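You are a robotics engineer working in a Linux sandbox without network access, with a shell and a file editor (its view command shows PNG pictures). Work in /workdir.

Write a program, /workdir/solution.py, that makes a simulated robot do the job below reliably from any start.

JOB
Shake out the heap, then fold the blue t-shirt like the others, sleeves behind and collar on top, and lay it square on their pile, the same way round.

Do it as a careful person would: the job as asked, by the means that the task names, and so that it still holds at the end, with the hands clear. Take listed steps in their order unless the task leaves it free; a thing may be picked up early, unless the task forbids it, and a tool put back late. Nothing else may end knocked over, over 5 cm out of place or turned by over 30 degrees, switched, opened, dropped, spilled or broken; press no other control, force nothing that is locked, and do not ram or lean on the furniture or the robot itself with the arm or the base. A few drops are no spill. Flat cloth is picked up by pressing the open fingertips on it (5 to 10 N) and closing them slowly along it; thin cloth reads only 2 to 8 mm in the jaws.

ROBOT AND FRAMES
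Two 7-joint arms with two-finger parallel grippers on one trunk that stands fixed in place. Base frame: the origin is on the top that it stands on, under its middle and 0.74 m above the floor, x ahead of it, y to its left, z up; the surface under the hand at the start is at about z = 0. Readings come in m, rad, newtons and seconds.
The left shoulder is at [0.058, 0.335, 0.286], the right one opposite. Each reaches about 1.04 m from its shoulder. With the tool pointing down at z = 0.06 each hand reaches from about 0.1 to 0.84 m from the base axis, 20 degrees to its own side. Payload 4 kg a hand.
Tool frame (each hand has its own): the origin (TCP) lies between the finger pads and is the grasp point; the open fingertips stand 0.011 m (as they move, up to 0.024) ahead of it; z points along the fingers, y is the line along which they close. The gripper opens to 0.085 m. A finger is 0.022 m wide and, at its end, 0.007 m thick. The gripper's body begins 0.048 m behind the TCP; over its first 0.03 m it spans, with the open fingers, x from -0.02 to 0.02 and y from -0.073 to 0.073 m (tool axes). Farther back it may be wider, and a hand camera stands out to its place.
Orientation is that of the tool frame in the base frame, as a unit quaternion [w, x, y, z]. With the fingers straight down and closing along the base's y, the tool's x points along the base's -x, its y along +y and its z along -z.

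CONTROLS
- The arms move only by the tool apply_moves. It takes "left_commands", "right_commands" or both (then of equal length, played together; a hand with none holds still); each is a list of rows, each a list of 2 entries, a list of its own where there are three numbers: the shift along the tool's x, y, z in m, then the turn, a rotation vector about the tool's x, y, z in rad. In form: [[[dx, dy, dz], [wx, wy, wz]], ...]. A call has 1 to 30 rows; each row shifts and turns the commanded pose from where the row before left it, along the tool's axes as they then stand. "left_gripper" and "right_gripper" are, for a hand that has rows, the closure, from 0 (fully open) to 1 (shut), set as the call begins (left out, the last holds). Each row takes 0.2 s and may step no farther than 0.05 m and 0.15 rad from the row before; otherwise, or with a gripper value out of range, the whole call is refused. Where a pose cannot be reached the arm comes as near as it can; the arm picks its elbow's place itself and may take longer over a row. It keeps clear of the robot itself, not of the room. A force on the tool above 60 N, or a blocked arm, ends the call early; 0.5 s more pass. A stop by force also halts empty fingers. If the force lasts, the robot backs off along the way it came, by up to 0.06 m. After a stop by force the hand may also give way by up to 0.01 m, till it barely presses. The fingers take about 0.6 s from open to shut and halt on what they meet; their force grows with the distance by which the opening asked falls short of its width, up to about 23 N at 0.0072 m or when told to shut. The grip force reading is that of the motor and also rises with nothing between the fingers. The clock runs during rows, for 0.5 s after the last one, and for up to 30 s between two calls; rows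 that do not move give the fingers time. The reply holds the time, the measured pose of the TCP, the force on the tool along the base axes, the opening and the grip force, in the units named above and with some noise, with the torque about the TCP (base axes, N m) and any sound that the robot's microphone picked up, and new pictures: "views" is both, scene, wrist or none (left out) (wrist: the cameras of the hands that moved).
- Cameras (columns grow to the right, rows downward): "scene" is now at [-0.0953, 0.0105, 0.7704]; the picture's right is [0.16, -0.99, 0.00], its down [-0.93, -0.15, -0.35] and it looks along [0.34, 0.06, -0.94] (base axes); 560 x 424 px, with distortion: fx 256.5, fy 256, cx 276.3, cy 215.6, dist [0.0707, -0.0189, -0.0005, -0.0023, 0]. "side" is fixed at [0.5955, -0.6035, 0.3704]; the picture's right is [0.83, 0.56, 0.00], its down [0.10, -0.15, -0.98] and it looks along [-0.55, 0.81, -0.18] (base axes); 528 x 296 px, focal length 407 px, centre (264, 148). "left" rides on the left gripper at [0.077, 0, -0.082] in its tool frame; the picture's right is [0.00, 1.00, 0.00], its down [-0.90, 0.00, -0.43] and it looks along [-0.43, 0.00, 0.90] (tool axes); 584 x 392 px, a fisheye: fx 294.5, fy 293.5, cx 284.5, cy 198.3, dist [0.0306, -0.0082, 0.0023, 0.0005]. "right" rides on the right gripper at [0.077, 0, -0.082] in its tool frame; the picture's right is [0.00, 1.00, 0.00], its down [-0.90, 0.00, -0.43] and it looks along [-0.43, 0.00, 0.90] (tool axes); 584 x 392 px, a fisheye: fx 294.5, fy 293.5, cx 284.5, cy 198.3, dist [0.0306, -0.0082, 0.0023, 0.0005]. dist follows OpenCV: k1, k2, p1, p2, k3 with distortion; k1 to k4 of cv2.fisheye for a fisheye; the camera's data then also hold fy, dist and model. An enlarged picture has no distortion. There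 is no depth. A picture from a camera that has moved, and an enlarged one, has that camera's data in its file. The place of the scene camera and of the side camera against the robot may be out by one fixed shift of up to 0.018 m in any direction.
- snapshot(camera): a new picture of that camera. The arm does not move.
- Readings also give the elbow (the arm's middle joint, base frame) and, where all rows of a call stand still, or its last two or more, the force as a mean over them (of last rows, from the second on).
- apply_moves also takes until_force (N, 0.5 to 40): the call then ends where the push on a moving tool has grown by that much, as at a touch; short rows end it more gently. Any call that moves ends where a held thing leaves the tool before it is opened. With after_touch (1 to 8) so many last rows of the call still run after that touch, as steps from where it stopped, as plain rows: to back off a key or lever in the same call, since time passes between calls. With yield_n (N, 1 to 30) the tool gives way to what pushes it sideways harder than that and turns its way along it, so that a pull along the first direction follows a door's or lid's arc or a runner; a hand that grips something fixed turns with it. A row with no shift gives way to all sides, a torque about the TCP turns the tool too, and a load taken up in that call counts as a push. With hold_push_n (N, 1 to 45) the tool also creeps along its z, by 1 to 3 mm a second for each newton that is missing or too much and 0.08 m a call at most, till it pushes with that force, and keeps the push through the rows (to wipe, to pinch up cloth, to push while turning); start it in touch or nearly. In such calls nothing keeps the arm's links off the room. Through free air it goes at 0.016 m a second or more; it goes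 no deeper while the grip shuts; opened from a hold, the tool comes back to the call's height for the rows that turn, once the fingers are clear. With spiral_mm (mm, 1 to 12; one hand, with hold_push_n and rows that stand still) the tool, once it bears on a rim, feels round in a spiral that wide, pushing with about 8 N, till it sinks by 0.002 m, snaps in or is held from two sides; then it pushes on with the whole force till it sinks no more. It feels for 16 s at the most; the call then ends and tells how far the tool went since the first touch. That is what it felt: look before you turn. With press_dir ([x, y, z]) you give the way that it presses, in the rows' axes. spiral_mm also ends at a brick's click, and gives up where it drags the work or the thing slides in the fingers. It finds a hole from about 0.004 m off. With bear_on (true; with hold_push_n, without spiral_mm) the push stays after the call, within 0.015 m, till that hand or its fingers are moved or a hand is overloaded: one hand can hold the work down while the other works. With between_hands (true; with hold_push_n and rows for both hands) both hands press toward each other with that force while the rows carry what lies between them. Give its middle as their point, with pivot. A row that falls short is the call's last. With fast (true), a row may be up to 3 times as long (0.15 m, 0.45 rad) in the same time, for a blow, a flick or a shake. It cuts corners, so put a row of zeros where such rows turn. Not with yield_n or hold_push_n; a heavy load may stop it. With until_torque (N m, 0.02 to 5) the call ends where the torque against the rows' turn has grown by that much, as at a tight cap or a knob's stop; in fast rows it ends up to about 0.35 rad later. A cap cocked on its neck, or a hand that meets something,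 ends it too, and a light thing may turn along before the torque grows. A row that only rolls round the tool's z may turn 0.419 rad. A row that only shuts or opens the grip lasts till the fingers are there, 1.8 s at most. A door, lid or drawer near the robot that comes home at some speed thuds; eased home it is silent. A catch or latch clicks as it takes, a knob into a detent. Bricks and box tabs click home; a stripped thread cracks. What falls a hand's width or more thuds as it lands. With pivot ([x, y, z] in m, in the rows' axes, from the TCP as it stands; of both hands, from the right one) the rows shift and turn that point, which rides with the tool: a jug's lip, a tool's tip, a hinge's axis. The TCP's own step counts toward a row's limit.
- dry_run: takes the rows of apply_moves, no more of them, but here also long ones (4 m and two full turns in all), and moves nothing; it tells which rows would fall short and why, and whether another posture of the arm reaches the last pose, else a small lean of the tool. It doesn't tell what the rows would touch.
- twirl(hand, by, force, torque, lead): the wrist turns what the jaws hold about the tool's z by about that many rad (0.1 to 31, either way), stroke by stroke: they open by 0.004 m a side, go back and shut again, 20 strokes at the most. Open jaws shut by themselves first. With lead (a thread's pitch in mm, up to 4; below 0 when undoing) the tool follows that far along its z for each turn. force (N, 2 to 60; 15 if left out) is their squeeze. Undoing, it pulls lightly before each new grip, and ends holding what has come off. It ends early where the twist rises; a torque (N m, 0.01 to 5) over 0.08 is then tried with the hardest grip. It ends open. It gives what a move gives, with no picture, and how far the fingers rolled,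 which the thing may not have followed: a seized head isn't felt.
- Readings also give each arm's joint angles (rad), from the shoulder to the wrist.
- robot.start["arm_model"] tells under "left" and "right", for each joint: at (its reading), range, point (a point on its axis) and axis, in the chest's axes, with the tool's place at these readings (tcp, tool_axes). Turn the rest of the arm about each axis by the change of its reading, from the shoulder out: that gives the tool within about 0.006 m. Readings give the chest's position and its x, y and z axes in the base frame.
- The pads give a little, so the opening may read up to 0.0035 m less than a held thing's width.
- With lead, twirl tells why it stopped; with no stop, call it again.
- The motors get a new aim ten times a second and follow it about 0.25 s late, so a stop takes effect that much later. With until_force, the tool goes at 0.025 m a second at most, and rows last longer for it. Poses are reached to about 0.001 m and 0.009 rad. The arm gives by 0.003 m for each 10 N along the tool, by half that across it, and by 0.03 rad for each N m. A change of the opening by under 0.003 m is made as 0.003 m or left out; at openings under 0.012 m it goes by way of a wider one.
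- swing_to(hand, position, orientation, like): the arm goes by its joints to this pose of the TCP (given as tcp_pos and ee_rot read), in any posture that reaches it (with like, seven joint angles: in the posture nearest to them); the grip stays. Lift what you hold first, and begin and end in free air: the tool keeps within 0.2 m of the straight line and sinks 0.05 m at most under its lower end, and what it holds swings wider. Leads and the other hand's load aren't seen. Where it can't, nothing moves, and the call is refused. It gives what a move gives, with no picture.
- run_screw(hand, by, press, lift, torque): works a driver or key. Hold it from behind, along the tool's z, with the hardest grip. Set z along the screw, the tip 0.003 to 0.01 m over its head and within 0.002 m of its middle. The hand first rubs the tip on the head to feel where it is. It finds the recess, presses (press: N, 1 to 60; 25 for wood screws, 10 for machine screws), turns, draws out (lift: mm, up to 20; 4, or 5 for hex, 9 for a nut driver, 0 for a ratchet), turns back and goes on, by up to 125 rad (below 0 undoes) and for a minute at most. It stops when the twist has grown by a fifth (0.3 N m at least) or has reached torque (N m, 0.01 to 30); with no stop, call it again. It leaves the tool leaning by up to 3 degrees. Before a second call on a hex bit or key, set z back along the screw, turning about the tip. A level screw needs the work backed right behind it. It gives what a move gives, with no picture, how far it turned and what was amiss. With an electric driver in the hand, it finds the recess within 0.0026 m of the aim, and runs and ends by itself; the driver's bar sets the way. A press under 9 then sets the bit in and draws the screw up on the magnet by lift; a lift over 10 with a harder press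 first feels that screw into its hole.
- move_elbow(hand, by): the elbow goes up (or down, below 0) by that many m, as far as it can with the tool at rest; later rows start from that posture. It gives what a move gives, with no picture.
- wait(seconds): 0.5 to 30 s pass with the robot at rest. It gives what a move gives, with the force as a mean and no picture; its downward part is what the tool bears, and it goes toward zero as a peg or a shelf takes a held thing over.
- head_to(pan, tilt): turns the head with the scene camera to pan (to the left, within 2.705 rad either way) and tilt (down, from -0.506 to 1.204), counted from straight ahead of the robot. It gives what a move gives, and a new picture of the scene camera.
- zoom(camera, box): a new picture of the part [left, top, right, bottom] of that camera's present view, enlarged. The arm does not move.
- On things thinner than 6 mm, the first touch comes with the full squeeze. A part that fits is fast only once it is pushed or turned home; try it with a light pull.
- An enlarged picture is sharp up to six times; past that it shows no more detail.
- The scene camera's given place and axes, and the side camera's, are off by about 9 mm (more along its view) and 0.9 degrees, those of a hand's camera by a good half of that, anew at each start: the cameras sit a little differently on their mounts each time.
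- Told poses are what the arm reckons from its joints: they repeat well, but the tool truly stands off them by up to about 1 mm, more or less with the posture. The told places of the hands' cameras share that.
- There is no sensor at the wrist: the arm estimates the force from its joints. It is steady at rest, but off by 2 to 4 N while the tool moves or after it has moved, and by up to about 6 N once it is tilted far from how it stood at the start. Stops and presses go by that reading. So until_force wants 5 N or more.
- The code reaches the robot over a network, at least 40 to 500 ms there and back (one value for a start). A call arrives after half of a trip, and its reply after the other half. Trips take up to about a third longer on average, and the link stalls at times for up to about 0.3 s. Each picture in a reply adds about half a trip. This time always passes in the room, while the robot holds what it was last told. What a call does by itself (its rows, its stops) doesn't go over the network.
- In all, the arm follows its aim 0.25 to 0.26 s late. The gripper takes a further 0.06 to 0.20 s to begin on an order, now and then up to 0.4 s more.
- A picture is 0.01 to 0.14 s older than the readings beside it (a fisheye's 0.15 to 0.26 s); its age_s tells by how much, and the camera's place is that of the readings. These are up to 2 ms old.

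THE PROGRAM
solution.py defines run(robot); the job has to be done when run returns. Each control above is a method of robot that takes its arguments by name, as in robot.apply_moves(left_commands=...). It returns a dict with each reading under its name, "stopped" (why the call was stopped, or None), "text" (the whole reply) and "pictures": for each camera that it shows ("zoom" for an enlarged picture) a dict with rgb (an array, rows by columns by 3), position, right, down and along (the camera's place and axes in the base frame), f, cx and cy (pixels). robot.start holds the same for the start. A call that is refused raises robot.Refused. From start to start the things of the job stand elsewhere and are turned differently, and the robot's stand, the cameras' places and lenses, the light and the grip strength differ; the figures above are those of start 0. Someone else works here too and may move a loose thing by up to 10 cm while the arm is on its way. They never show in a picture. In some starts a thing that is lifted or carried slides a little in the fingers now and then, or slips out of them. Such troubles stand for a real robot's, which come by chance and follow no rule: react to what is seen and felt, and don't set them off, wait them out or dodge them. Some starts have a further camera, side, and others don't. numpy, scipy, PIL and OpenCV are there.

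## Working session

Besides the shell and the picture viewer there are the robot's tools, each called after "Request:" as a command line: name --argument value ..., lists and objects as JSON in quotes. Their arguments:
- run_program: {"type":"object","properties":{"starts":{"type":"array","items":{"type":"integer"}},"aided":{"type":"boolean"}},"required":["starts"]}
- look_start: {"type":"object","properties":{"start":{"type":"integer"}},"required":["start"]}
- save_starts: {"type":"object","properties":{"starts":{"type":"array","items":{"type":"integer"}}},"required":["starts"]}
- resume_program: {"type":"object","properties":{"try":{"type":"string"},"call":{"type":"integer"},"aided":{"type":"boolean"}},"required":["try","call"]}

Start 0 reads:
clock: 0.0
left_tcp_pos: [0.4334, 0.6151, 0.3112]
left_ee_rot: [0.0, 0.0, 1.0, 0.0]
left_force: [0.0, 0.0, 0.0]
left_wrist_torque: [0.0, 0.0, 0.0]
left_finger_gap: 0.0851
left_finger_force: 0.1
left_joint angles: [-0.372, 0.401, 0.435, 1.365, -0.168, 1.41, -2.339]
left_elbow: [0.2131, 0.3959, 0.6719]
right_tcp_pos: [0.3754, 0.0243, 0.2792]
right_ee_rot: [0.0, -0.001, 1.0, 0.001]
right_force: [0.0, 0.0, 0.0]
right_wrist_torque: [0.0, 0.0, 0.0]
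right_finger_gap: 0.0851
right_finger_force: 0.0
right_joint angles: [0.831, 0.417, -0.012, 1.417, 0.005, 1.306, 2.299]
right_elbow: [0.1789, -0.2081, 0.671]
chest position: [0.0, -0.0002, 0.2858]
chest axes: [[1.0, 0.0002, 0.0], [-0.0002, 1.0, 0.0], [0.0, 0.0, 1.0]]
head pan, tilt: [0.161, 1.215]
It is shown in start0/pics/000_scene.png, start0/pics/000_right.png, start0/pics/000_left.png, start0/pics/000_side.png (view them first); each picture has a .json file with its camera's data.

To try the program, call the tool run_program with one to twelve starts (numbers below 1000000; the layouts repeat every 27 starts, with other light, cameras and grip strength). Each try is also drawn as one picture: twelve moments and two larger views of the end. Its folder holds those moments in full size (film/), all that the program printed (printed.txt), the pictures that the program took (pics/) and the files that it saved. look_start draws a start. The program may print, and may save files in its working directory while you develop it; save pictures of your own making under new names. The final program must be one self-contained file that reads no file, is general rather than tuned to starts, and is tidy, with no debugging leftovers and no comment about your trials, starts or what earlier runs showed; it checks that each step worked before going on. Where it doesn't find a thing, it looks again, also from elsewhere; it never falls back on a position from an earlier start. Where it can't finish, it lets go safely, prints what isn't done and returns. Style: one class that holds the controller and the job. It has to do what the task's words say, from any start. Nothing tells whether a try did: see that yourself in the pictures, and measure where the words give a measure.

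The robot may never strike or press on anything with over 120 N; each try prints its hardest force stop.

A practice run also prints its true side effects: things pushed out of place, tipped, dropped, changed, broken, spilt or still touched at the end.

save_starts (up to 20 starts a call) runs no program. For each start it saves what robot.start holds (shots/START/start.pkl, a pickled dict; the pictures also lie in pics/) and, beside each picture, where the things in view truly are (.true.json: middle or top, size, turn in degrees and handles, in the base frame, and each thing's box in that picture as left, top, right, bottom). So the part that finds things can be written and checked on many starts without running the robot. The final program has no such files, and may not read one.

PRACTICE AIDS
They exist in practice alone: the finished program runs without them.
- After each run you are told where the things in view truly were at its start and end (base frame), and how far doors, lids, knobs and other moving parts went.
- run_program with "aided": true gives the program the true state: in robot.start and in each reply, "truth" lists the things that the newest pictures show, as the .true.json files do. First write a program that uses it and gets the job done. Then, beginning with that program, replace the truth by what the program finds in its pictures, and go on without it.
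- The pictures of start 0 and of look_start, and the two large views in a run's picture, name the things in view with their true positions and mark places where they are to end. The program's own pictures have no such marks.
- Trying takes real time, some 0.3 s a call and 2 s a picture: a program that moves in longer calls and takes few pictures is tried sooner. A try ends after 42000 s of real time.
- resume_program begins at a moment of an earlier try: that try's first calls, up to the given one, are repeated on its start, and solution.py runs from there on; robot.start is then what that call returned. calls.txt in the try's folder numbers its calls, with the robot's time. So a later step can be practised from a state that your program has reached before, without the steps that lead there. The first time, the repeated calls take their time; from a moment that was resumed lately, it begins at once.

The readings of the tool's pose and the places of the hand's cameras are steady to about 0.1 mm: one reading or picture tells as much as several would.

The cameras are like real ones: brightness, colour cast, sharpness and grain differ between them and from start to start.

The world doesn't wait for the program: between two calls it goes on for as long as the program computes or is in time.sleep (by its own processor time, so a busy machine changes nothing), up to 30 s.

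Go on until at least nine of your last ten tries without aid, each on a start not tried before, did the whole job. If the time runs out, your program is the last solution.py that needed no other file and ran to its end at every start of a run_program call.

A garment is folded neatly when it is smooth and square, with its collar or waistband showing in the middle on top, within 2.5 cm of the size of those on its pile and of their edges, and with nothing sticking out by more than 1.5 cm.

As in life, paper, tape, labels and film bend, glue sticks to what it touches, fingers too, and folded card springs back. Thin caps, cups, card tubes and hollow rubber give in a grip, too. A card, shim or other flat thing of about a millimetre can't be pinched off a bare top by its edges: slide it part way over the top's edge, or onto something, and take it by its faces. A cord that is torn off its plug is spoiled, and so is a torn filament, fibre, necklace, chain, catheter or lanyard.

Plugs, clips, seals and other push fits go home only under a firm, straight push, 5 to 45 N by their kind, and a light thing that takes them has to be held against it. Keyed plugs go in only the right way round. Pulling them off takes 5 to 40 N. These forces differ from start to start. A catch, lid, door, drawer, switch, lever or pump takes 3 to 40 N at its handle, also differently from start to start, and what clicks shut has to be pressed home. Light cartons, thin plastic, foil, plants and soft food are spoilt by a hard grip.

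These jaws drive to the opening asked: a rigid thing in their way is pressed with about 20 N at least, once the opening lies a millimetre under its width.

```bash
cd /workdir; ls -laR . | head -50; cat start0/pics/*.json; nproc; free -g; python3 -c "import numpy, scipy, cv2, PIL; print(numpy.__version__, scipy.__version__, cv2.__version__, PIL.__version__)"
```

```text
.:
total 16
drwxr-xr-x  4 agent agent 4096 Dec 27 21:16 .
drwxr-xr-x 22 root  root  4096 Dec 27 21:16 ..
drwxr-xr-x  2 agent agent 4096 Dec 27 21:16 pics
drwxr-xr-x  3 agent agent 4096 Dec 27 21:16 start0

./pics:
total 8
drwxr-xr-x 2 agent agent 4096 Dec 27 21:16 .
drwxr-xr-x 4 agent agent 4096 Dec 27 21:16 ..

./start0:
total 12
drwxr-xr-x 3 agent agent 4096 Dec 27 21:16 .
drwxr-xr-x 4 agent agent 4096 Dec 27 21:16 ..
drwxr-xr-x 2 agent agent 4096 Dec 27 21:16 pics

./start0/pics:
total 1336
drwxr-xr-x 2 agent agent   4096 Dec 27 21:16 .
drwxr-xr-x 3 agent agent   4096 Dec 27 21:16 ..
-rw-r--r-- 1 agent agent    266 Jan  1  1970 000_left.json
-rw-r--r-- 1 agent agent 372854 Jan  1  1970 000_left.png
-rw-r--r-- 1 agent agent    268 Jan  1  1970 000_right.json
-rw-r--r-- 1 agent agent 314606 Jan  1  1970 000_right.png
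-rw-r--r-- 1 agent agent    278 Jan  1  1970 000_scene.json
-rw-r--r-- 1 agent agent 380278 Jan  1  1970 000_scene.png
-rw-r--r-- 1 agent agent    198 Jan  1  1970 000_side.json
-rw-r--r-- 1 agent agent 267664 Jan  1  1970 000_side.png
{"position": [0.356, 0.6153, 0.393], "right": [-0.0007, 1.0, 0.0], "down": [0.9025, 0.0006, 0.4308], "along": [0.4308, 0.0004, -0.9025], "f": 294.5, "cx": 284.5, "cy": 198.3, "fy": 293.5, "dist": [0.0306, -0.0082, 0.0023, 0.0005], "model": "fisheye", "age_s": 0.239}{"position": [0.298, 0.0241, 0.36], "right": [-0.0017, 1.0, 0.0012], "down": [0.9022, 0.0009, 0.4312], "along": [0.4312, 0.0019, -0.9022], "f": 294.5, "cx": 284.5, "cy": 198.3, "fy": 293.5, "dist": [0.0306, -0.0082, 0.0023, 0.0005], "model": "fisheye", "age_s": 0.209}{"position": [-0.0953, 0.0105, 0.7704], "right": [0.1597, -0.9872, 0.0], "down": [-0.9251, -0.1497, -0.349], "along": [0.3445, 0.0557, -0.9371], "f": 256.5, "cx": 276.3, "cy": 215.6, "fy": 256.0, "dist": [0.0707, -0.0189, -0.0005, -0.0023, 0], "model": "radial", "age_s": 0.096}{"position": [0.5955, -0.6035, 0.3704], "right": [0.8269, 0.5624, 0.0], "down": [0.1029, -0.1513, -0.9831], "along": [-0.5529, 0.8129, -0.1829], "f": 406.6, "cx": 264.0, "cy": 148.0, "age_s": 0.108}2
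               total        used        free      shared  buff/cache   available
Mem:               3           0           3           0           0           3
Swap:              0           0           0
2.3.5 1.16.1 4.12.0 12.3.0
```

View /workdir/start0/pics/000_scene.png

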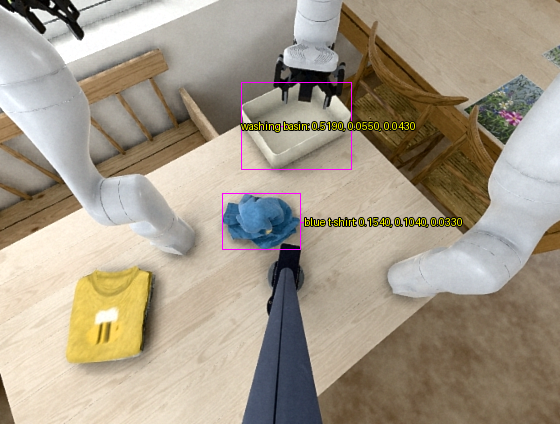

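View /workdir/start0/pics/000_right.png

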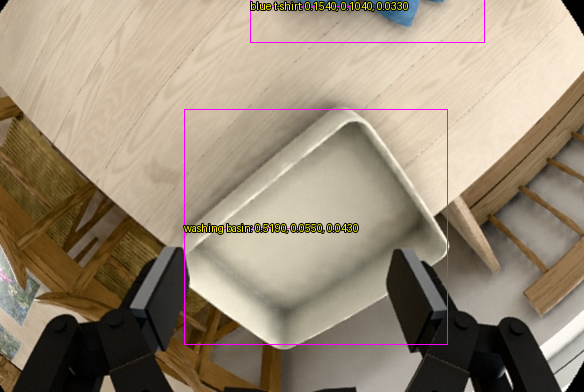

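View /workdir/start0/pics/000_left.png

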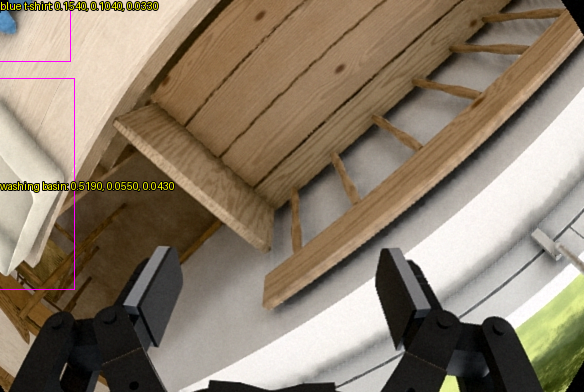

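View /workdir/start0/pics/000_side.png

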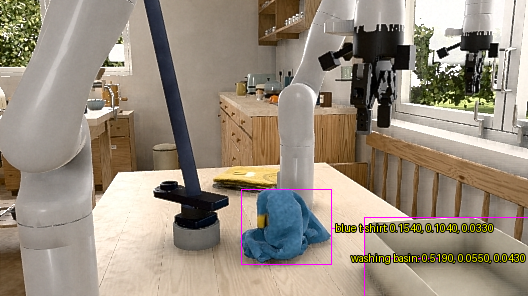

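Request:
save_starts --starts '[0,1,2,3,4,5,6,7,8,9,10,11,12,13,14,15,16,17,18,19]'

```text
shots/0: start.pkl, pics/000_scene.true.json, pics/000_right.true.json, pics/000_left.true.json, pics/000_side.true.json
shots/1: start.pkl, pics/000_scene.true.json, pics/000_right.true.json, pics/000_left.true.json, pics/000_side.true.json
shots/2: start.pkl, pics/000_scene.true.json, pics/000_right.true.json, pics/000_left.true.json, pics/000_side.true.json
shots/3: start.pkl, pics/000_scene.true.json, pics/000_right.true.json, pics/000_left.true.json, pics/000_side.true.json
shots/4: start.pkl, pics/000_scene.true.json, pics/000_right.true.json, pics/000_left.true.json, pics/000_side.true.json
shots/5: start.pkl, pics/000_scene.true.json, pics/000_right.true.json, pics/000_left.true.json, pics/000_side.true.json
shots/6: start.pkl, pics/000_scene.true.json, pics/000_right.true.json, pics/000_left.true.json, pics/000_side.true.json
shots/7: start.pkl, pics/000_scene.true.json, pics/000_right.true.json, pics/000_left.true.json, pics/000_side.true.json
shots/8: start.pkl, pics/000_scene.true.json, pics/000_right.true.json, pics/000_left.true.json, pics/000_side.true.json
shots/9: start.pkl, pics/000_scene.true.json, pics/000_right.true.json, pics/000_left.true.json, pics/000_side.true.json
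shots/10: start.pkl, pics/000_scene.true.json, pics/000_right.true.json, pics/000_left.true.json, pics/000_side.true.json
shots/11: start.pkl, pics/000_scene.true.json, pics/000_right.true.json, pics/000_left.true.json, pics/000_side.true.json
shots/12: start.pkl, pics/000_scene.true.json, pics/000_right.true.json, pics/000_left.true.json, pics/000_side.true.json
shots/13: start.pkl, pics/000_scene.true.json, pics/000_right.true.json, pics/000_left.true.json, pics/000_side.true.json
shots/14: start.pkl, pics/000_scene.true.json, pics/000_right.true.json, pics/000_left.true.json, pics/000_side.true.json
shots/15: start.pkl, pics/000_scene.true.json, pics/000_right.true.json, pics/000_left.true.json, pics/000_side.true.json
shots/16: start.pkl, pics/000_scene.true.json, pics/000_right.true.json, pics/000_left.true.json, pics/000_side.true.json
shots/17: start.pkl, pics/000_scene.true.json, pics/000_right.true.json, pics/000_left.true.json, pics/000_side.true.json
shots/18: start.pkl, pics/000_scene.true.json, pics/000_right.true.json, pics/000_left.true.json, pics/000_side.true.json
shots/19: start.pkl, pics/000_scene.true.json, pics/000_right.true.json, pics/000_left.true.json, pics/000_side.true.json
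```

Request:
save_starts --starts '[20,21,22,23,24,25,26]'

```text
shots/20: start.pkl, pics/000_scene.true.json, pics/000_right.true.json, pics/000_left.true.json, pics/000_side.true.json
shots/21: start.pkl, pics/000_scene.true.json, pics/000_right.true.json, pics/000_left.true.json, pics/000_side.true.json
shots/22: start.pkl, pics/000_scene.true.json, pics/000_right.true.json, pics/000_left.true.json, pics/000_side.true.json
shots/23: start.pkl, pics/000_scene.true.json, pics/000_right.true.json, pics/000_left.true.json, pics/000_side.true.json
shots/24: start.pkl, pics/000_scene.true.json, pics/000_right.true.json, pics/000_left.true.json, pics/000_side.true.json
shots/25: start.pkl, pics/000_scene.true.json, pics/000_right.true.json, pics/000_left.true.json, pics/000_side.true.json
shots/26: start.pkl, pics/000_scene.true.json, pics/000_right.true.json, pics/000_left.true.json, pics/000_side.true.json
```

```bash
cd /workdir; ls shots/0 shots/0/pics; for i in 0 1 2; do cat shots/$i/pics/000_scene.true.json; echo; done; python3 -c "
import pickle
d=pickle.load(open('shots/0/start.pkl','rb'))
for k,v in d.items():
    if k=='pictures':
        for c,p in v.items(): print(c,{a:(b if a!='rgb' else b.shape) for a,b in p.items()})
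    else: print(k,v)
"
python3 - <<'E'
import pickle,cv2,numpy as np
for g in range(3):
    ims=[]
    for i in range(9*g,9*g+9):
        d=pickle.load(open(f'/workdir/shots/{i}/start.pkl','rb'))
        im=d['pictures']['scene']['rgb'][:,:,::-1].copy()
        print(i,im.shape,list(d['pictures']),d['pictures']['scene']['position'],d['left_tcp_pos'],d['right_tcp_pos'])
        im=cv2.resize(im,(560,424))
        cv2.putText(im,str(i),(10,30),0,1,(0,0,255),2)
        ims.append(im)
    cv2.imwrite(f'/workdir/pics/sheet{g}.png',np.vstack([np.hstack(ims[3*r:3*r+3]) for r in range(3)]))
E
```

```text
shots/0:
pics
start.pkl

shots/0/pics:
000_left.json
000_left.png
000_left.true.json
000_right.json
000_right.png
000_right.true.json
000_scene.json
000_scene.png
000_scene.true.json
000_side.json
000_side.png
000_side.true.json
{"time_s": 0.0, "things": [{"name": "blue t-shirt", "centre": [0.154, 0.104, 0.033], "corners": [[0.183, -0.015, 0.004], [0.239, 0.169, 0.008], [0.123, 0.209, 0.03], [0.091, 0.037, 0.004]], "top_z": 0.116, "own_corners": [[0.204, 0.051, 0.002], [0.155, 0.092, 0.002], [0.193, 0.202, 0.001], [0.138, 0.008, 0.001]], "lies_open": 0.2, "neck": [0.102, 0.179, 0.002], "box": [222, 193, 300, 249]}, {"name": "washing basin", "centre": [0.519, 0.055, 0.043], "size": [0.295, 0.225, 0.085], "yaw": -48.0, "tilt": 0, "foot_top_z": [0.0, 0.085], "box": [241, 82, 351, 169]}]}
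{"time_s": 0.0, "things": [{"name": "blue t-shirt", "centre": [0.224, 0.033, 0.033], "corners": [[0.254, -0.085, 0.004], [0.31, 0.099, 0.008], [0.194, 0.138, 0.03], [0.162, -0.033, 0.004]], "top_z": 0.116, "own_corners": [[0.275, -0.02, 0.002], [0.226, 0.021, 0.002], [0.263, 0.131, 0.001], [0.209, -0.063, 0.001]], "lies_open": 0.2, "neck": [0.173, 0.109, 0.002], "box": [225, 229, 300, 281]}, {"name": "washing basin", "centre": [0.584, -0.014, 0.043], "size": [0.295, 0.225, 0.085], "yaw": -43.0, "tilt": 0, "foot_top_z": [0.0, 0.085], "box": [223, 117, 320, 206]}]}
{"time_s": 0.0, "things": [{"name": "blue t-shirt", "centre": [0.172, 0.108, 0.033], "corners": [[0.202, 0.003, 0.03], [0.234, 0.175, 0.004], [0.142, 0.227, 0.004], [0.086, 0.043, 0.008]], "top_z": 0.116, "own_corners": [[0.121, 0.162, 0.002], [0.17, 0.12, 0.002], [0.133, 0.01, 0.001], [0.187, 0.204, 0.001]], "lies_open": 0.2, "neck": [0.223, 0.033, 0.002], "box": [226, 212, 290, 260]}, {"name": "washing basin", "centre": [0.518, 0.023, 0.043], "size": [0.295, 0.225, 0.085], "yaw": -52.0, "tilt": 0, "foot_top_z": [0.0, 0.085], "box": [250, 120, 339, 196]}]}
stopped None
text clock: 0.0
left_tcp_pos: [0.4334, 0.6151, 0.3112]
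left_ee_rot: [0.0, 0.0, 1.0, 0.0]
left_force: [0.0, 0.0, 0.0]
left_wrist_torque: [0.0, 0.0, 0.0]
left_finger_gap: 0.0851
left_finger_force: 0.1
left_joint angles: [-0.372, 0.401, 0.435, 1.365, -0.168, 1.41, -2.339]
left_elbow: [0.2131, 0.3959, 0.6719]
right_tcp_pos: [0.3754, 0.0243, 0.2792]
right_ee_rot: [0.0, -0.001, 1.0, 0.001]
right_force: [0.0, 0.0, 0.0]
right_wrist_torque: [0.0, 0.0, 0.0]
right_finger_gap: 0.0851
right_finger_force: 0.0
right_joint angles: [0.831, 0.417, -0.012, 1.417, 0.005, 1.306, 2.299]
right_elbow: [0.1789, -0.2081, 0.671]
chest position: [0.0, -0.0002, 0.2858]
chest axes: [[1.0, 0.0002, 0.0], [-0.0002, 1.0, 0.0], [0.0, 0.0, 1.0]]
head pan, tilt: [0.161, 1.215]
clock 0.0
left_tcp_pos [0.4334, 0.6151, 0.3112]
left_ee_rot [0.0, 0.0, 1.0, 0.0]
left_force [0.0, 0.0, 0.0]
left_wrist_torque [0.0, 0.0, 0.0]
left_finger_gap 0.0851
left_finger_force 0.1
left_joint angles [-0.372, 0.401, 0.435, 1.365, -0.168, 1.41, -2.339]
left_elbow [0.2131, 0.3959, 0.6719]
right_tcp_pos [0.3754, 0.0243, 0.2792]
right_ee_rot [0.0, -0.001, 1.0, 0.001]
right_force [0.0, 0.0, 0.0]
right_wrist_torque [0.0, 0.0, 0.0]
right_finger_gap 0.0851
right_finger_force 0.0
right_joint angles [0.831, 0.417, -0.012, 1.417, 0.005, 1.306, 2.299]
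right_elbow [0.1789, -0.2081, 0.671]
chest position [0.0, -0.0002, 0.2858]
chest axes [[1.0, 0.0002, 0.0], [-0.0002, 1.0, 0.0], [0.0, 0.0, 1.0]]
head pan, tilt [0.161, 1.215]
scene {'position': array([-0.0953,  0.0105,  0.7704]), 'right': array([ 0.1597, -0.9872,  0.    ]), 'down': array([-0.9251, -0.1497, -0.349 ]), 'along': array([ 0.3445,  0.0557, -0.9371]), 'f': 256.5, 'cx': 276.3, 'cy': 215.6, 'fy': 256.0, 'dist': array([ 0.0707, -0.0189, -0.0005, -0.0023,  0.    ]), 'model': 'radial', 'age_s': 0.096, 'rgb': (424, 560, 3)}
right {'position': array([0.298 , 0.0241, 0.36  ]), 'right': array([-0.0017,  1.    ,  0.0012]), 'down': array([9.022e-01, 9.000e-04, 4.312e-01]), 'along': array([ 0.4312,  0.0019, -0.9022]), 'f': 294.5, 'cx': 284.5, 'cy': 198.3, 'fy': 293.5, 'dist': array([ 0.0306, -0.0082,  0.0023,  0.0005]), 'model': 'fisheye', 'age_s': 0.209, 'rgb': (392, 584, 3)}
left {'position': array([0.356 , 0.6153, 0.393 ]), 'right': array([-7.e-04,  1.e+00,  0.e+00]), 'down': array([9.025e-01, 6.000e-04, 4.308e-01]), 'along': array([ 4.308e-01,  4.000e-04, -9.025e-01]), 'f': 294.5, 'cx': 284.5, 'cy': 198.3, 'fy': 293.5, 'dist': array([ 0.0306, -0.0082,  0.0023,  0.0005]), 'model': 'fisheye', 'age_s': 0.239, 'rgb': (392, 584, 3)}
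side {'position': array([ 0.5955, -0.6035,  0.3704]), 'right': array([0.8269, 0.5624, 0.    ]), 'down': array([ 0.1029, -0.1513, -0.9831]), 'along': array([-0.5529,  0.8129, -0.1829]), 'f': 406.6, 'cx': 264.0, 'cy': 148.0, 'age_s': 0.108, 'rgb': (296, 528, 3)}
arm_model {'left': {'at': [-0.37245, 0.40195, 0.43424, 1.36537, -0.16773, 1.41023, -2.33892], 'range': [[-3.05433, 3.05433], [-2.19911, 2.19911], [-3.05433, 3.05433], [0.03491, 2.53073], [-3.05433, 3.05433], [-2.04204, 2.04204], [-3.05433, 3.05433]], 'point': [[0.06, 0.33, -0.1283], [0.058, 0.335, 0.0], [0.1324, 0.3709, 0.1936], [0.2134, 0.3964, 0.3862], [0.3608, 0.5399, 0.3519], [0.4336, 0.615, 0.335], [0.4337, 0.6149, 0.1675]], 'axis': [[0.0, 0.0, -1.0], [-0.364, 0.9314, 0.0], [0.3644, 0.1424, 0.9203], [-0.6908, 0.7041, 0.1646], [0.6858, 0.7101, -0.1597], [-0.7193, 0.6947, -0.0002], [0.0002, 0.0, -1.0]], 'slides': [False, False, False, False, False, False, False], 'tcp': [0.4337, 0.6149, 0.0255], 'tool_axes': [[-1.0, -0.0002, -0.0002], [-0.0002, 1.0, 0.0], [0.0002, 0.0, -1.0]]}, 'right': {'at': [0.83147, 0.41696, -0.01309, 1.41738, 0.00506, 1.30603, 2.29825], 'range': [[-3.05433, 3.05433], [-2.19911, 2.19911], [-3.05433, 3.05433], [0.03491, 2.53073], [-3.05433, 3.05433], [-2.04204, 2.04204], [-3.05433, 3.05433]], 'point': [[0.06, -0.33, -0.1283], [0.064, -0.3336, 0.0], [0.1261, -0.275, 0.1924], [0.1787, -0.2078, 0.3848], [0.3075, -0.053, 0.3306], [0.3753, 0.0236, 0.303], [0.3753, 0.0239, 0.1355]], 'axis': [[0.0, 0.0, 1.0], [-0.739, 0.6737, 0.0], [-0.2728, -0.2992, -0.9143], [-0.7469, 0.6649, 0.0053], [-0.6409, -0.7221, 0.2604], [-0.7478, 0.6639, 0.0005], [-0.0006, -0.0014, 1.0]], 'slides': [False, False, False, False, False, False, False], 'tcp': [0.3753, 0.0241, -0.0065], 'tool_axes': [[-1.0, -0.0015, -0.0006],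 [-0.0015, 1.0, 0.0014], [0.0006, 0.0014, -1.0]]}}
0 (424, 560, 3) ['scene', 'right', 'left', 'side'] [-0.0953  0.0105  0.7704] [0.4334, 0.6151, 0.3112] [0.3754, 0.0243, 0.2792]
1 (424, 560, 3) ['scene', 'right', 'left', 'side'] [-0.0793 -0.0032  0.7817] [0.488, 0.2385, 0.3025] [0.4338, -0.1524, 0.3107]
2 (424, 560, 3) ['scene', 'right', 'left', 'side'] [-0.0867  0.0112  0.7763] [0.3976, 0.5062, 0.3423] [0.3699, 0.0716, 0.2917]
3 (424, 560, 3) ['scene', 'right', 'left', 'side'] [-0.0997 -0.0484  0.7787] [0.5431, -0.0259, 0.2877] [0.4239, -0.6486, 0.3253]
4 (424, 560, 3) ['scene', 'right', 'left', 'side'] [-0.0809  0.0189  0.7821] [0.5228, 0.3031, 0.3012] [0.3625, -0.1004, 0.3445]
5 (424, 560, 3) ['scene', 'right', 'left', 'side'] [-0.0902 -0.0115  0.7737] [0.5427, 0.0252, 0.2911] [0.4385, -0.5999, 0.2775]
6 (424, 560, 3) ['scene', 'right', 'left', 'side'] [-0.0958 -0.0264  0.7729] [0.4602, -0.0078, 0.3738] [0.3862, -0.4836, 0.3419]
7 (424, 560, 3) ['scene', 'right', 'left', 'side'] [-0.1062 -0.0401  0.7712] [0.4528, -0.0813, 0.339] [0.41, -0.631, 0.2973]
8 (424, 560, 3) ['scene', 'right', 'left', 'side'] [-0.1004  0.0307  0.7712] [0.4995, 0.3428, 0.2692] [0.4532, -0.0781, 0.3305]
9 (424, 560, 3) ['scene', 'right', 'left', 'side'] [-0.088  -0.0149  0.7757] [0.4555, -0.0644, 0.3633] [0.4386, -0.4377, 0.2788]
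10 (424, 560, 3) ['scene', 'right', 'left', 'side'] [-0.086   0.0206  0.7783] [0.4487, 0.3066, 0.2873] [0.446, -0.1136, 0.3018]
11 (424, 560, 3) ['scene', 'right', 'left', 'side'] [-0.0841 -0.0049  0.7777] [0.3929, 0.2389, 0.298] [0.4551, -0.0656, 0.2902]
12 (424, 560, 3) ['scene', 'right', 'left', 'side'] [-0.0784 -0.0053  0.7824] [0.4361, 0.3238, 0.2711] [0.4405, -0.1316, 0.3249]
13 (424, 560, 3) ['scene', 'right', 'left', 'side'] [-0.0931 -0.0048  0.7713] [0.4552, -0.0589, 0.3737] [0.3623, -0.5488, 0.346]
14 (424, 560, 3) ['scene', 'right', 'left', 'side'] [-0.0984  0.0266  0.7712] [0.5202, 0.3464, 0.2945] [0.4396, -0.1355, 0.2935]
15 (424, 560, 3) ['scene', 'right', 'left', 'side'] [-0.0966 -0.022   0.7713] [0.3904, 0.2443, 0.3054] [0.4419, -0.1281, 0.2842]
16 (424, 560, 3) ['scene', 'right', 'left', 'side'] [-0.0945  0.0146  0.7713] [0.5407, 0.0518, 0.3096] [0.4567, -0.4283, 0.3314]
17 (424, 560, 3) ['scene', 'right', 'left', 'side'] [-0.088  -0.0119  0.7753] [0.5425, 0.0301, 0.3188] [0.4542, -0.4288, 0.3263]
18 (424, 560, 3) ['scene', 'right', 'left', 'side'] [-0.0938  0.0112  0.7713] [0.543, 0.0273, 0.2906] [0.5375, -0.4966, 0.2791]
19 (424, 560, 3) ['scene', 'right', 'left', 'side'] [-0.0865 -0.0009  0.7758] [0.4049, 0.2173, 0.3058] [0.4565, -0.0552, 0.3696]
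20 (424, 560, 3) ['scene', 'right', 'left', 'side'] [-0.0959  0.0274  0.773 ] [0.4023, 0.5373, 0.2946] [0.3744, 0.0382, 0.358]
21 (424, 560, 3) ['scene', 'right', 'left', 'side'] [-0.0868 -0.0246  0.7786] [0.4526, 0.3007, 0.3205] [0.3638, -0.0959, 0.3727]
22 (424, 560, 3) ['scene', 'right', 'left', 'side'] [-0.0856 -0.0176  0.778 ] [0.4463, 0.3099, 0.2892] [0.372, -0.0554, 0.3098]
23 (424, 560, 3) ['scene', 'right', 'left', 'side'] [-0.0858  0.002   0.7764] [0.4666, 0.2778, 0.338] [0.4494, -0.0968, 0.3118]
24 (424, 560, 3) ['scene', 'right', 'left', 'side'] [-0.1013 -0.0481  0.7775] [0.4568, -0.0535, 0.3741] [0.4067, -0.4772, 0.3373]
25 (424, 560, 3) ['scene', 'right', 'left', 'side'] [-0.1012  0.0323  0.7713] [0.4296, 0.3319, 0.3587] [0.4471, -0.107, 0.2975]
26 (424, 560, 3) ['scene', 'right', 'left', 'side'] [-0.0812  0.0016  0.78  ] [0.5415, -0.0483, 0.2936] [0.3964, -0.5696, 0.333]
```

View /workdir/pics/sheet0.png

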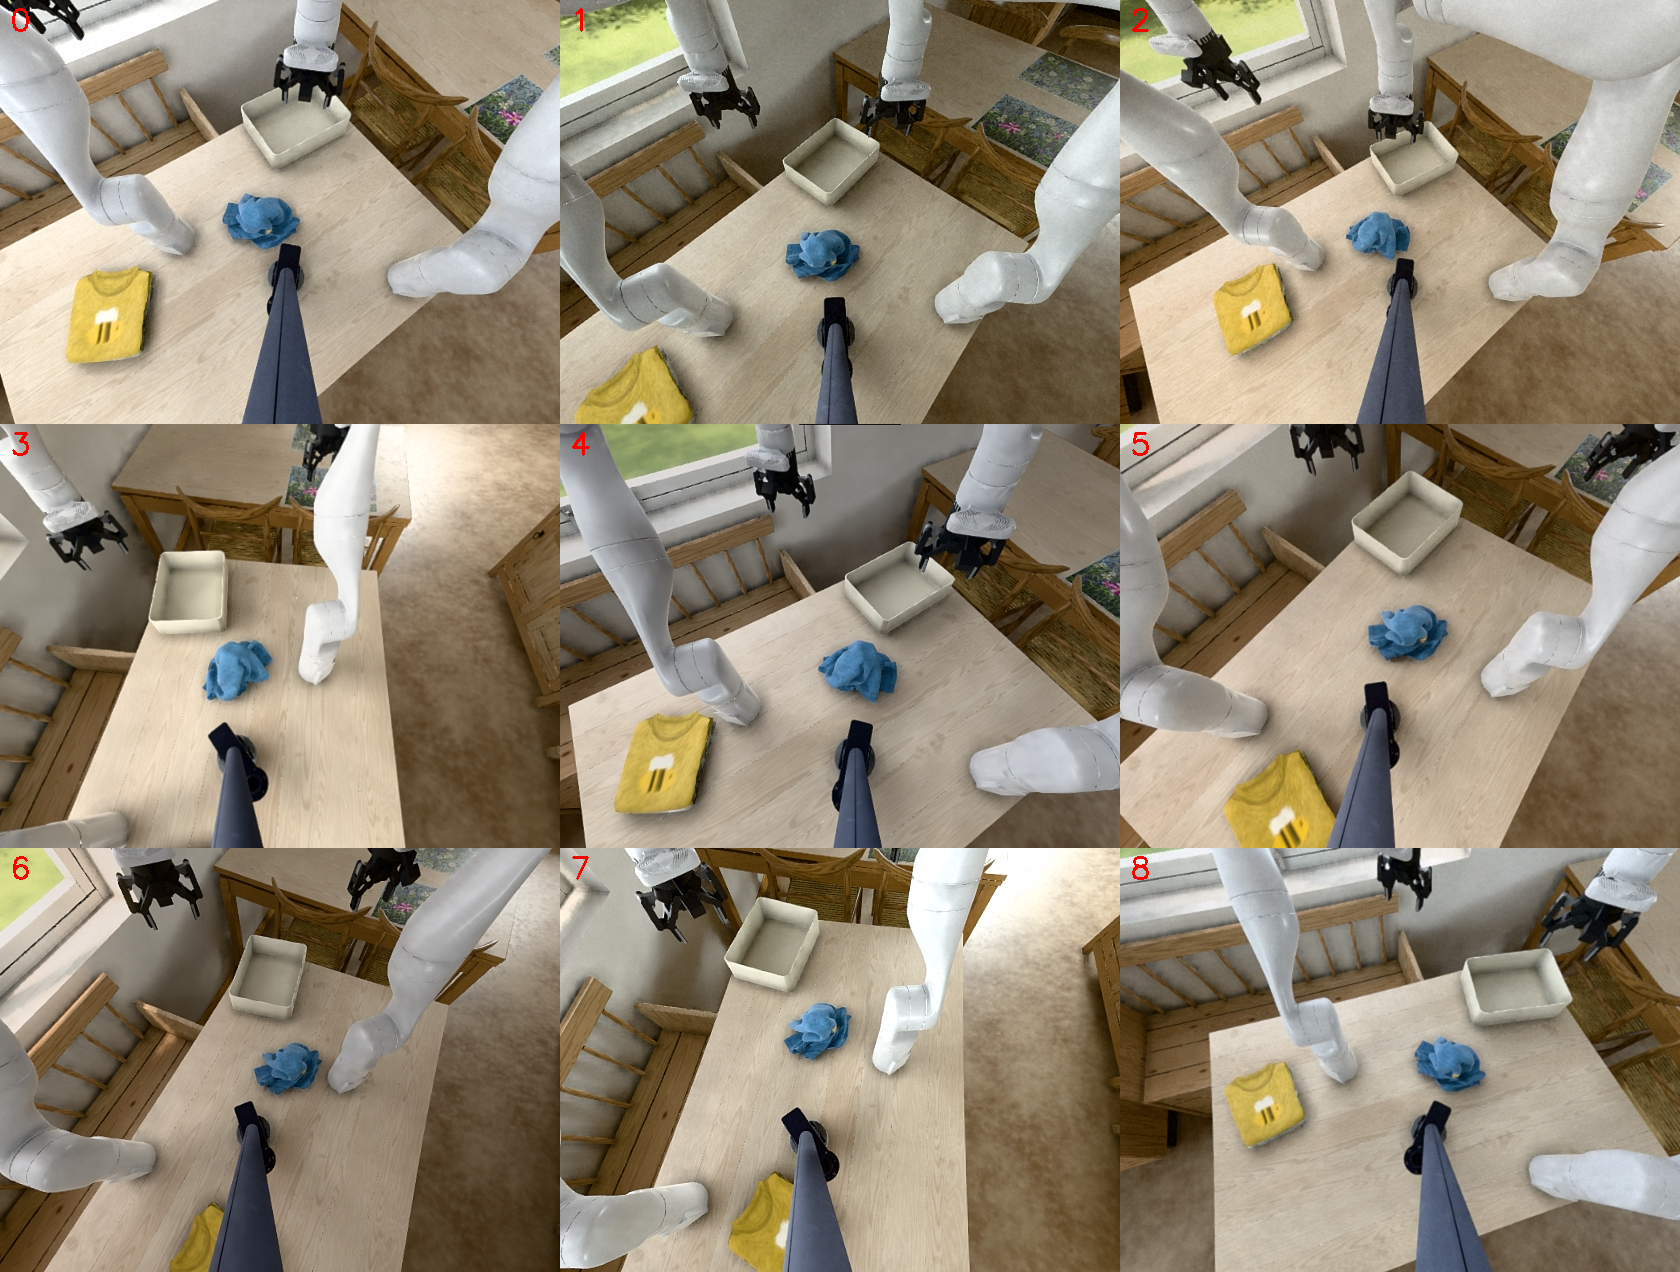

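View /workdir/pics/sheet1.png

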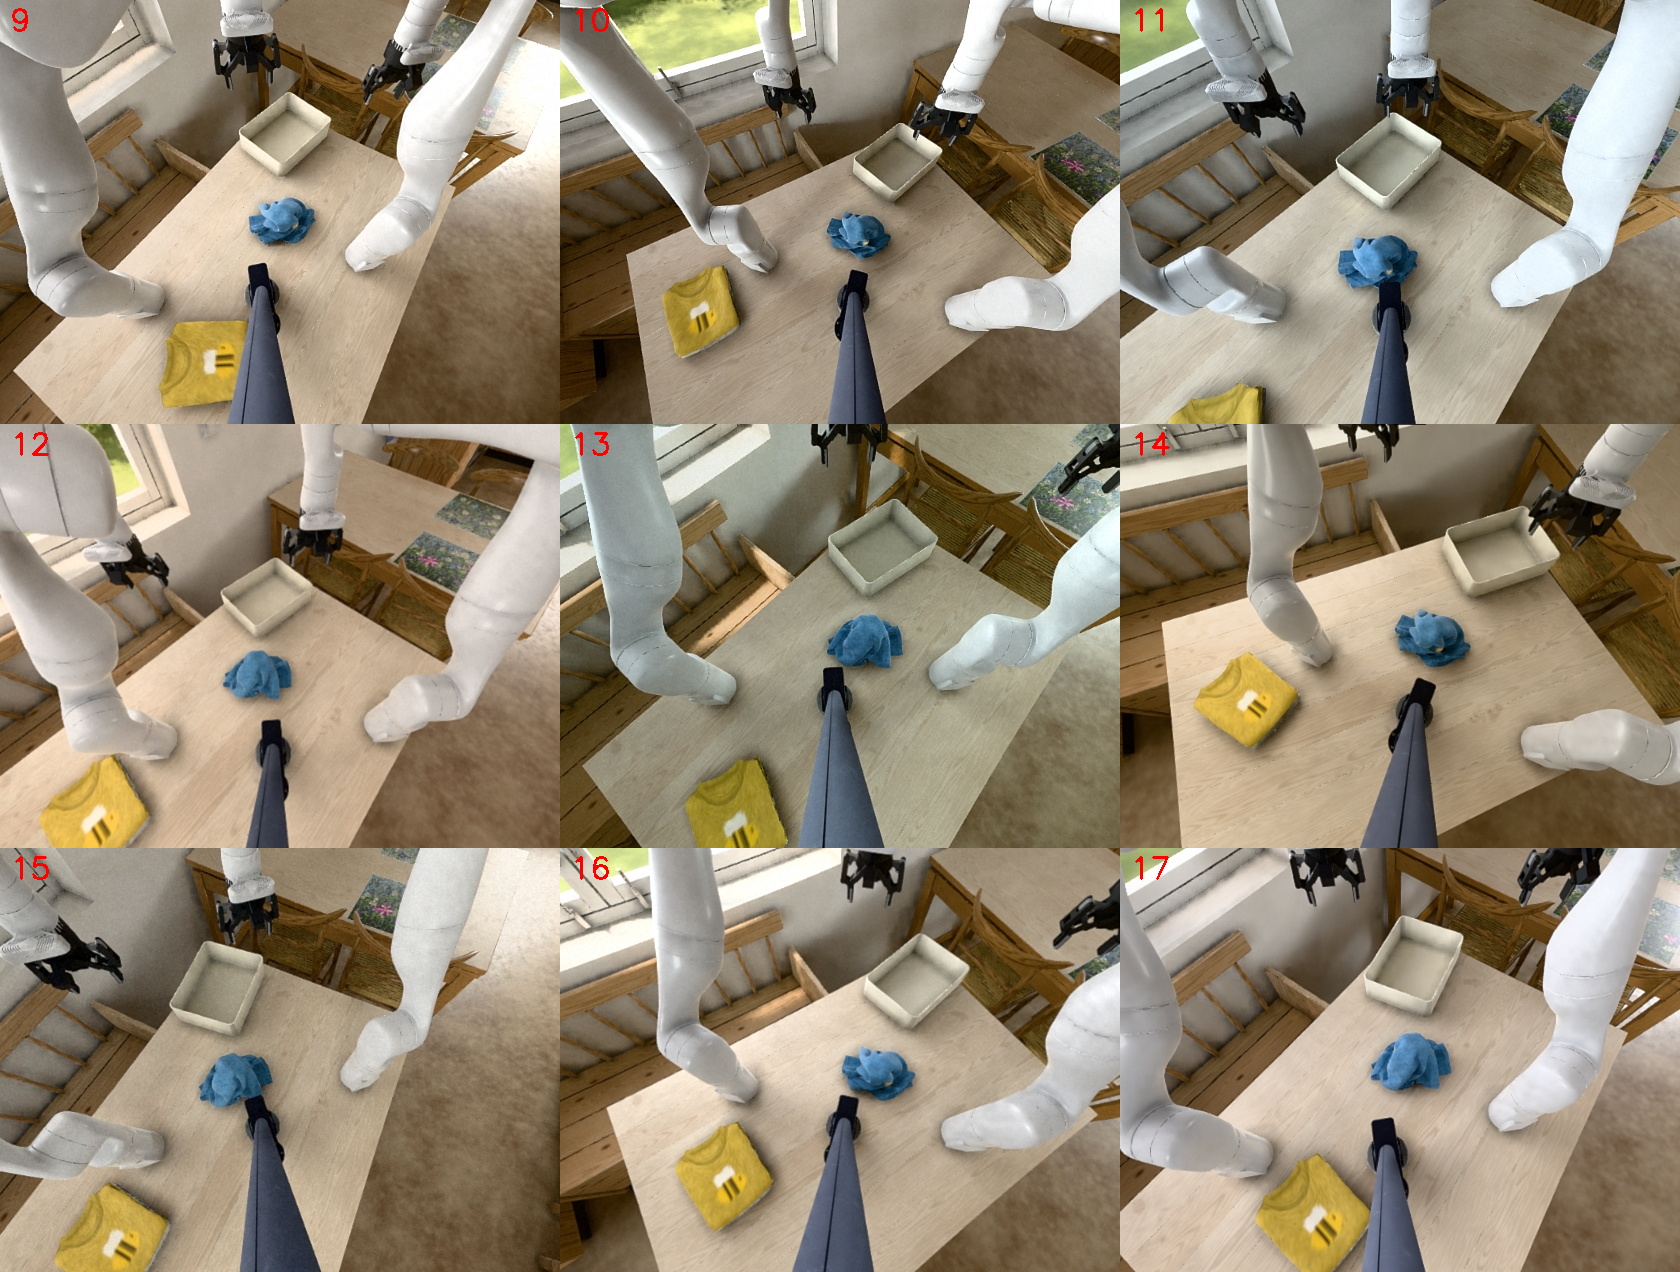

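View /workdir/pics/sheet2.png

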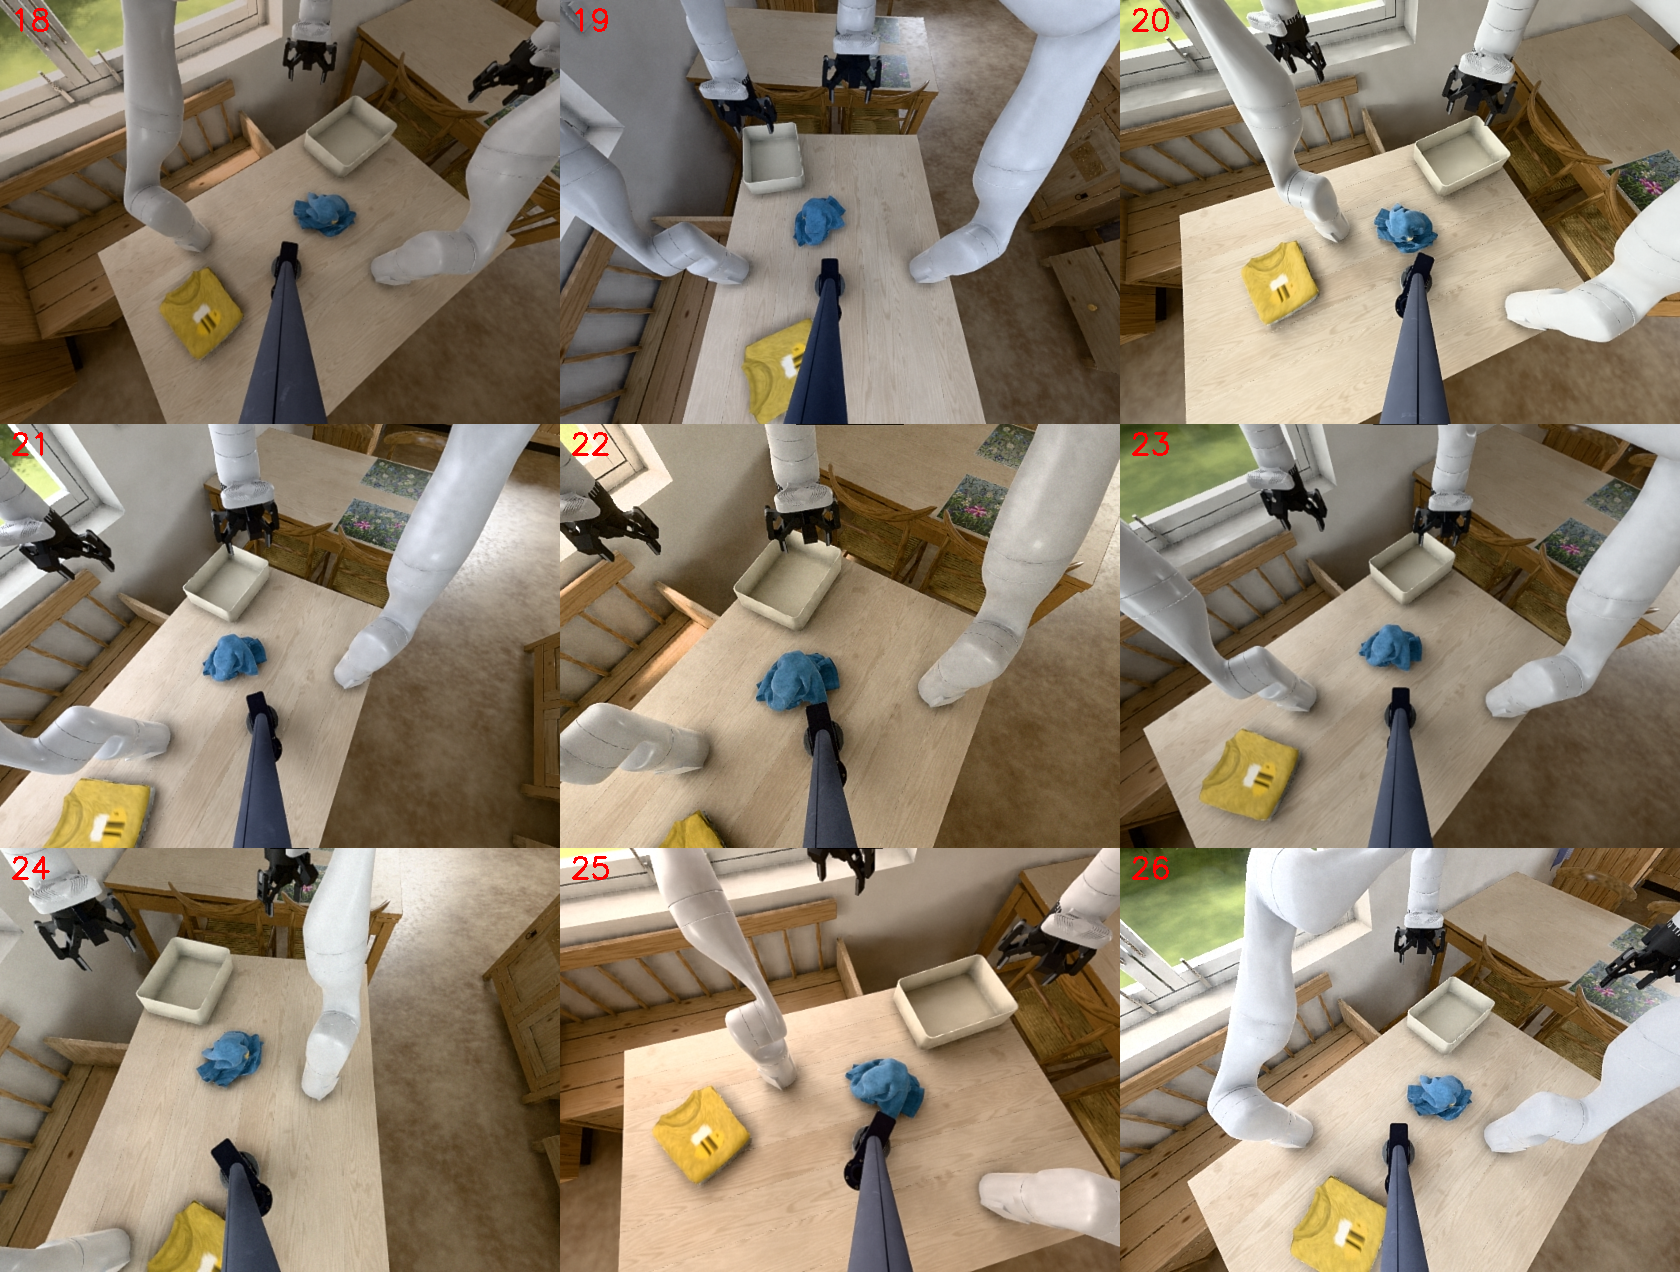

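```bash
mkdir -p /workdir/dev; cd /workdir/dev; cat > geo.py <<'E'
import numpy as np, cv2, pickle, json
def project(p, P):
    P=np.asarray(P,float); d=P-np.asarray(p['position'])
    x=d@np.asarray(p['right']); y=d@np.asarray(p['down']); z=d@np.asarray(p['along'])
    fx=p['f']; fy=p.get('fy',fx); k=p.get('dist')
    if p.get('model')=='fisheye':
        r=np.hypot(x,y); th=np.arctan2(r,z); t2=th*th
        td=th*(1+t2*(k[0]+t2*(k[1]+t2*(k[2]+t2*k[3]))))
        s=td/np.maximum(r,1e-9); a=x*s; b=y*s; ok=th<1.35
    else:
        ok=z>1e-3; zz=np.where(ok,z,1); a=x/zz; b=y/zz
        if k is not None:
            r2=a*a+b*b; ok&=r2<3.0; s=1+r2*(k[0]+r2*(k[1]+r2*k[4]))
            a,b=a*s+2*k[2]*a*b+k[3]*(r2+2*a*a), b*s+k[2]*(r2+2*b*b)+2*k[3]*a*b
    u=np.where(ok,fx*a+p['cx'],-1e4); v=np.where(ok,fy*b+p['cy'],-1e4)
    return np.stack([u,v],-1)
def topview(p,x0,x1,y0,y1,res,z=0):
    xs=np.arange(x1,x0,-res); ys=np.arange(y1,y0,-res)
    X,Y=np.meshgrid(xs,ys,indexing='ij')
    uv=project(p,np.stack([X,Y,np.full_like(X,z)],-1)).astype(np.float32)
    return cv2.remap(p['rgb'],uv[...,0],uv[...,1],cv2.INTER_LINEAR)
def loadpic(path):
    p=json.load(open(path[:-4]+'.json')); p['rgb']=cv2.imread(path)[:,:,::-1].copy(); return p
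E
python3 - <<'E'
from geo import *
for g in range(3):
    ims=[]
    for i in range(9*g,9*g+9):
        d=pickle.load(open(f'/workdir/shots/{i}/start.pkl','rb'))
        im=topview(d['pictures']['scene'],-0.8,0.9,-0.8,0.9,0.003)[:,:,::-1].copy()
        for v in np.arange(-0.8,0.9,0.2):
            r=int((0.9-v)/0.003)
            cv2.line(im,(0,r),(600,r),(0,0,255) if abs(v)<.01 else (120,120,120),1);cv2.line(im,(r,0),(r,600),(0,0,255) if abs(v)<.01 else (120,120,120),1)
        cv2.putText(im,str(i),(10,30),0,1,(0,0,255),2)
        ims.append(im)
        t=json.load(open(f'/workdir/shots/{i}/pics/000_scene.true.json'))['things']
        print(i,[(a['name'][:6],a['centre'],a.get('yaw'),a.get('neck')) for a in t])
    cv2.imwrite(f'/workdir/pics/sheet{g}.png',np.vstack([np.hstack(ims[3*r:3*r+3]) for r in range(3)]))
E
```

```text
0 [('blue t', [0.154, 0.104, 0.033], None, [0.102, 0.179, 0.002]), ('washin', [0.519, 0.055, 0.043], -48.0, None)]
1 [('blue t', [0.224, 0.033, 0.033], None, [0.173, 0.109, 0.002]), ('washin', [0.584, -0.014, 0.043], -43.0, None)]
2 [('blue t', [0.172, 0.108, 0.033], None, [0.223, 0.033, 0.002]), ('washin', [0.518, 0.023, 0.043], -52.0, None)]
3 [('blue t', [0.207, -0.14, 0.033], None, [0.258, -0.215, 0.002]), ('washin', [0.529, -0.187, 0.043], -36.0, None)]
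4 [('blue t', [0.242, 0.037, 0.033], None, [0.294, -0.038, 0.002]), ('washin', [0.563, -0.027, 0.043], -42.0, None)]
5 [('blue t', [0.224, -0.108, 0.033], None, [0.173, -0.033, 0.002]), ('washin', [0.6, -0.167, 0.043], -49.0, None)]
6 [('blue t', [0.154, -0.179, 0.033], None, [0.102, -0.104, 0.002]), ('washin', [0.512, -0.25, 0.043], -35.0, None)]
7 [('blue t', [0.26, -0.214, 0.033], None, [0.209, -0.139, 0.002]), ('washin', [0.613, -0.278, 0.043], -55.0, None)]
8 [('blue t', [0.224, 0.033, 0.033], None, [0.173, 0.109, 0.002]), ('washin', [0.572, -0.043, 0.043], -55.0, None)]
9 [('blue t', [0.224, -0.108, 0.033], None, [0.173, -0.033, 0.002]), ('washin', [0.58, -0.195, 0.043], -54.0, None)]
10 [('blue t', [0.224, 0.033, 0.033], None, [0.173, 0.109, 0.002]), ('washin', [0.571, -0.05, 0.043], -32.0, None)]
11 [('blue t', [0.154, 0.033, 0.033], None, [0.102, 0.109, 0.002]), ('washin', [0.507, -0.021, 0.043], -44.0, None)]
12 [('blue t', [0.242, 0.037, 0.033], None, [0.294, -0.038, 0.002]), ('washin', [0.57, -0.011, 0.043], -52.0, None)]
13 [('blue t', [0.172, -0.104, 0.033], None, [0.223, -0.179, 0.002]), ('washin', [0.501, -0.187, 0.043], -58.0, None)]
14 [('blue t', [0.224, 0.033, 0.033], None, [0.173, 0.109, 0.002]), ('washin', [0.588, -0.06, 0.043], -47.0, None)]
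15 [('blue t', [0.172, 0.037, 0.033], None, [0.223, -0.038, 0.002]), ('washin', [0.503, -0.011, 0.043], -38.0, None)]
16 [('blue t', [0.189, -0.073, 0.033], None, [0.138, 0.003, 0.002]), ('washin', [0.55, -0.146, 0.043], -34.0, None)]
17 [('blue t', [0.242, -0.104, 0.033], None, [0.294, -0.179, 0.002]), ('washin', [0.573, -0.176, 0.043], -34.0, None)]
18 [('blue t', [0.224, -0.108, 0.033], None, [0.173, -0.033, 0.002]), ('washin', [0.572, -0.17, 0.043], -40.0, None)]
19 [('blue t', [0.245, 0.048, 0.033], None, [0.334, 0.031, 0.002]), ('washin', [0.526, 0.241, 0.043], 10.0, None)]
20 [('blue t', [0.154, 0.104, 0.033], None, [0.102, 0.179, 0.002]), ('washin', [0.51, 0.021, 0.043], -39.0, None)]
21 [('blue t', [0.242, 0.037, 0.033], None, [0.294, -0.038, 0.002]), ('washin', [0.57, -0.024, 0.043], -48.0, None)]
22 [('blue t', [0.172, 0.037, 0.033], None, [0.223, -0.038, 0.002]), ('washin', [0.507, -0.006, 0.043], -41.0, None)]
23 [('blue t', [0.242, 0.037, 0.033], None, [0.294, -0.038, 0.002]), ('washin', [0.614, -0.037, 0.043], -46.0, None)]
24 [('blue t', [0.295, -0.179, 0.033], None, [0.244, -0.104, 0.002]), ('washin', [0.636, -0.237, 0.043], -55.0, None)]
25 [('blue t', [0.172, 0.037, 0.033], None, [0.223, -0.038, 0.002]), ('washin', [0.515, -0.023, 0.043], -41.0, None)]
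26 [('blue t', [0.189, -0.143, 0.033], None, [0.138, -0.068, 0.002]), ('washin', [0.542, -0.204, 0.043], -44.0, None)]
```

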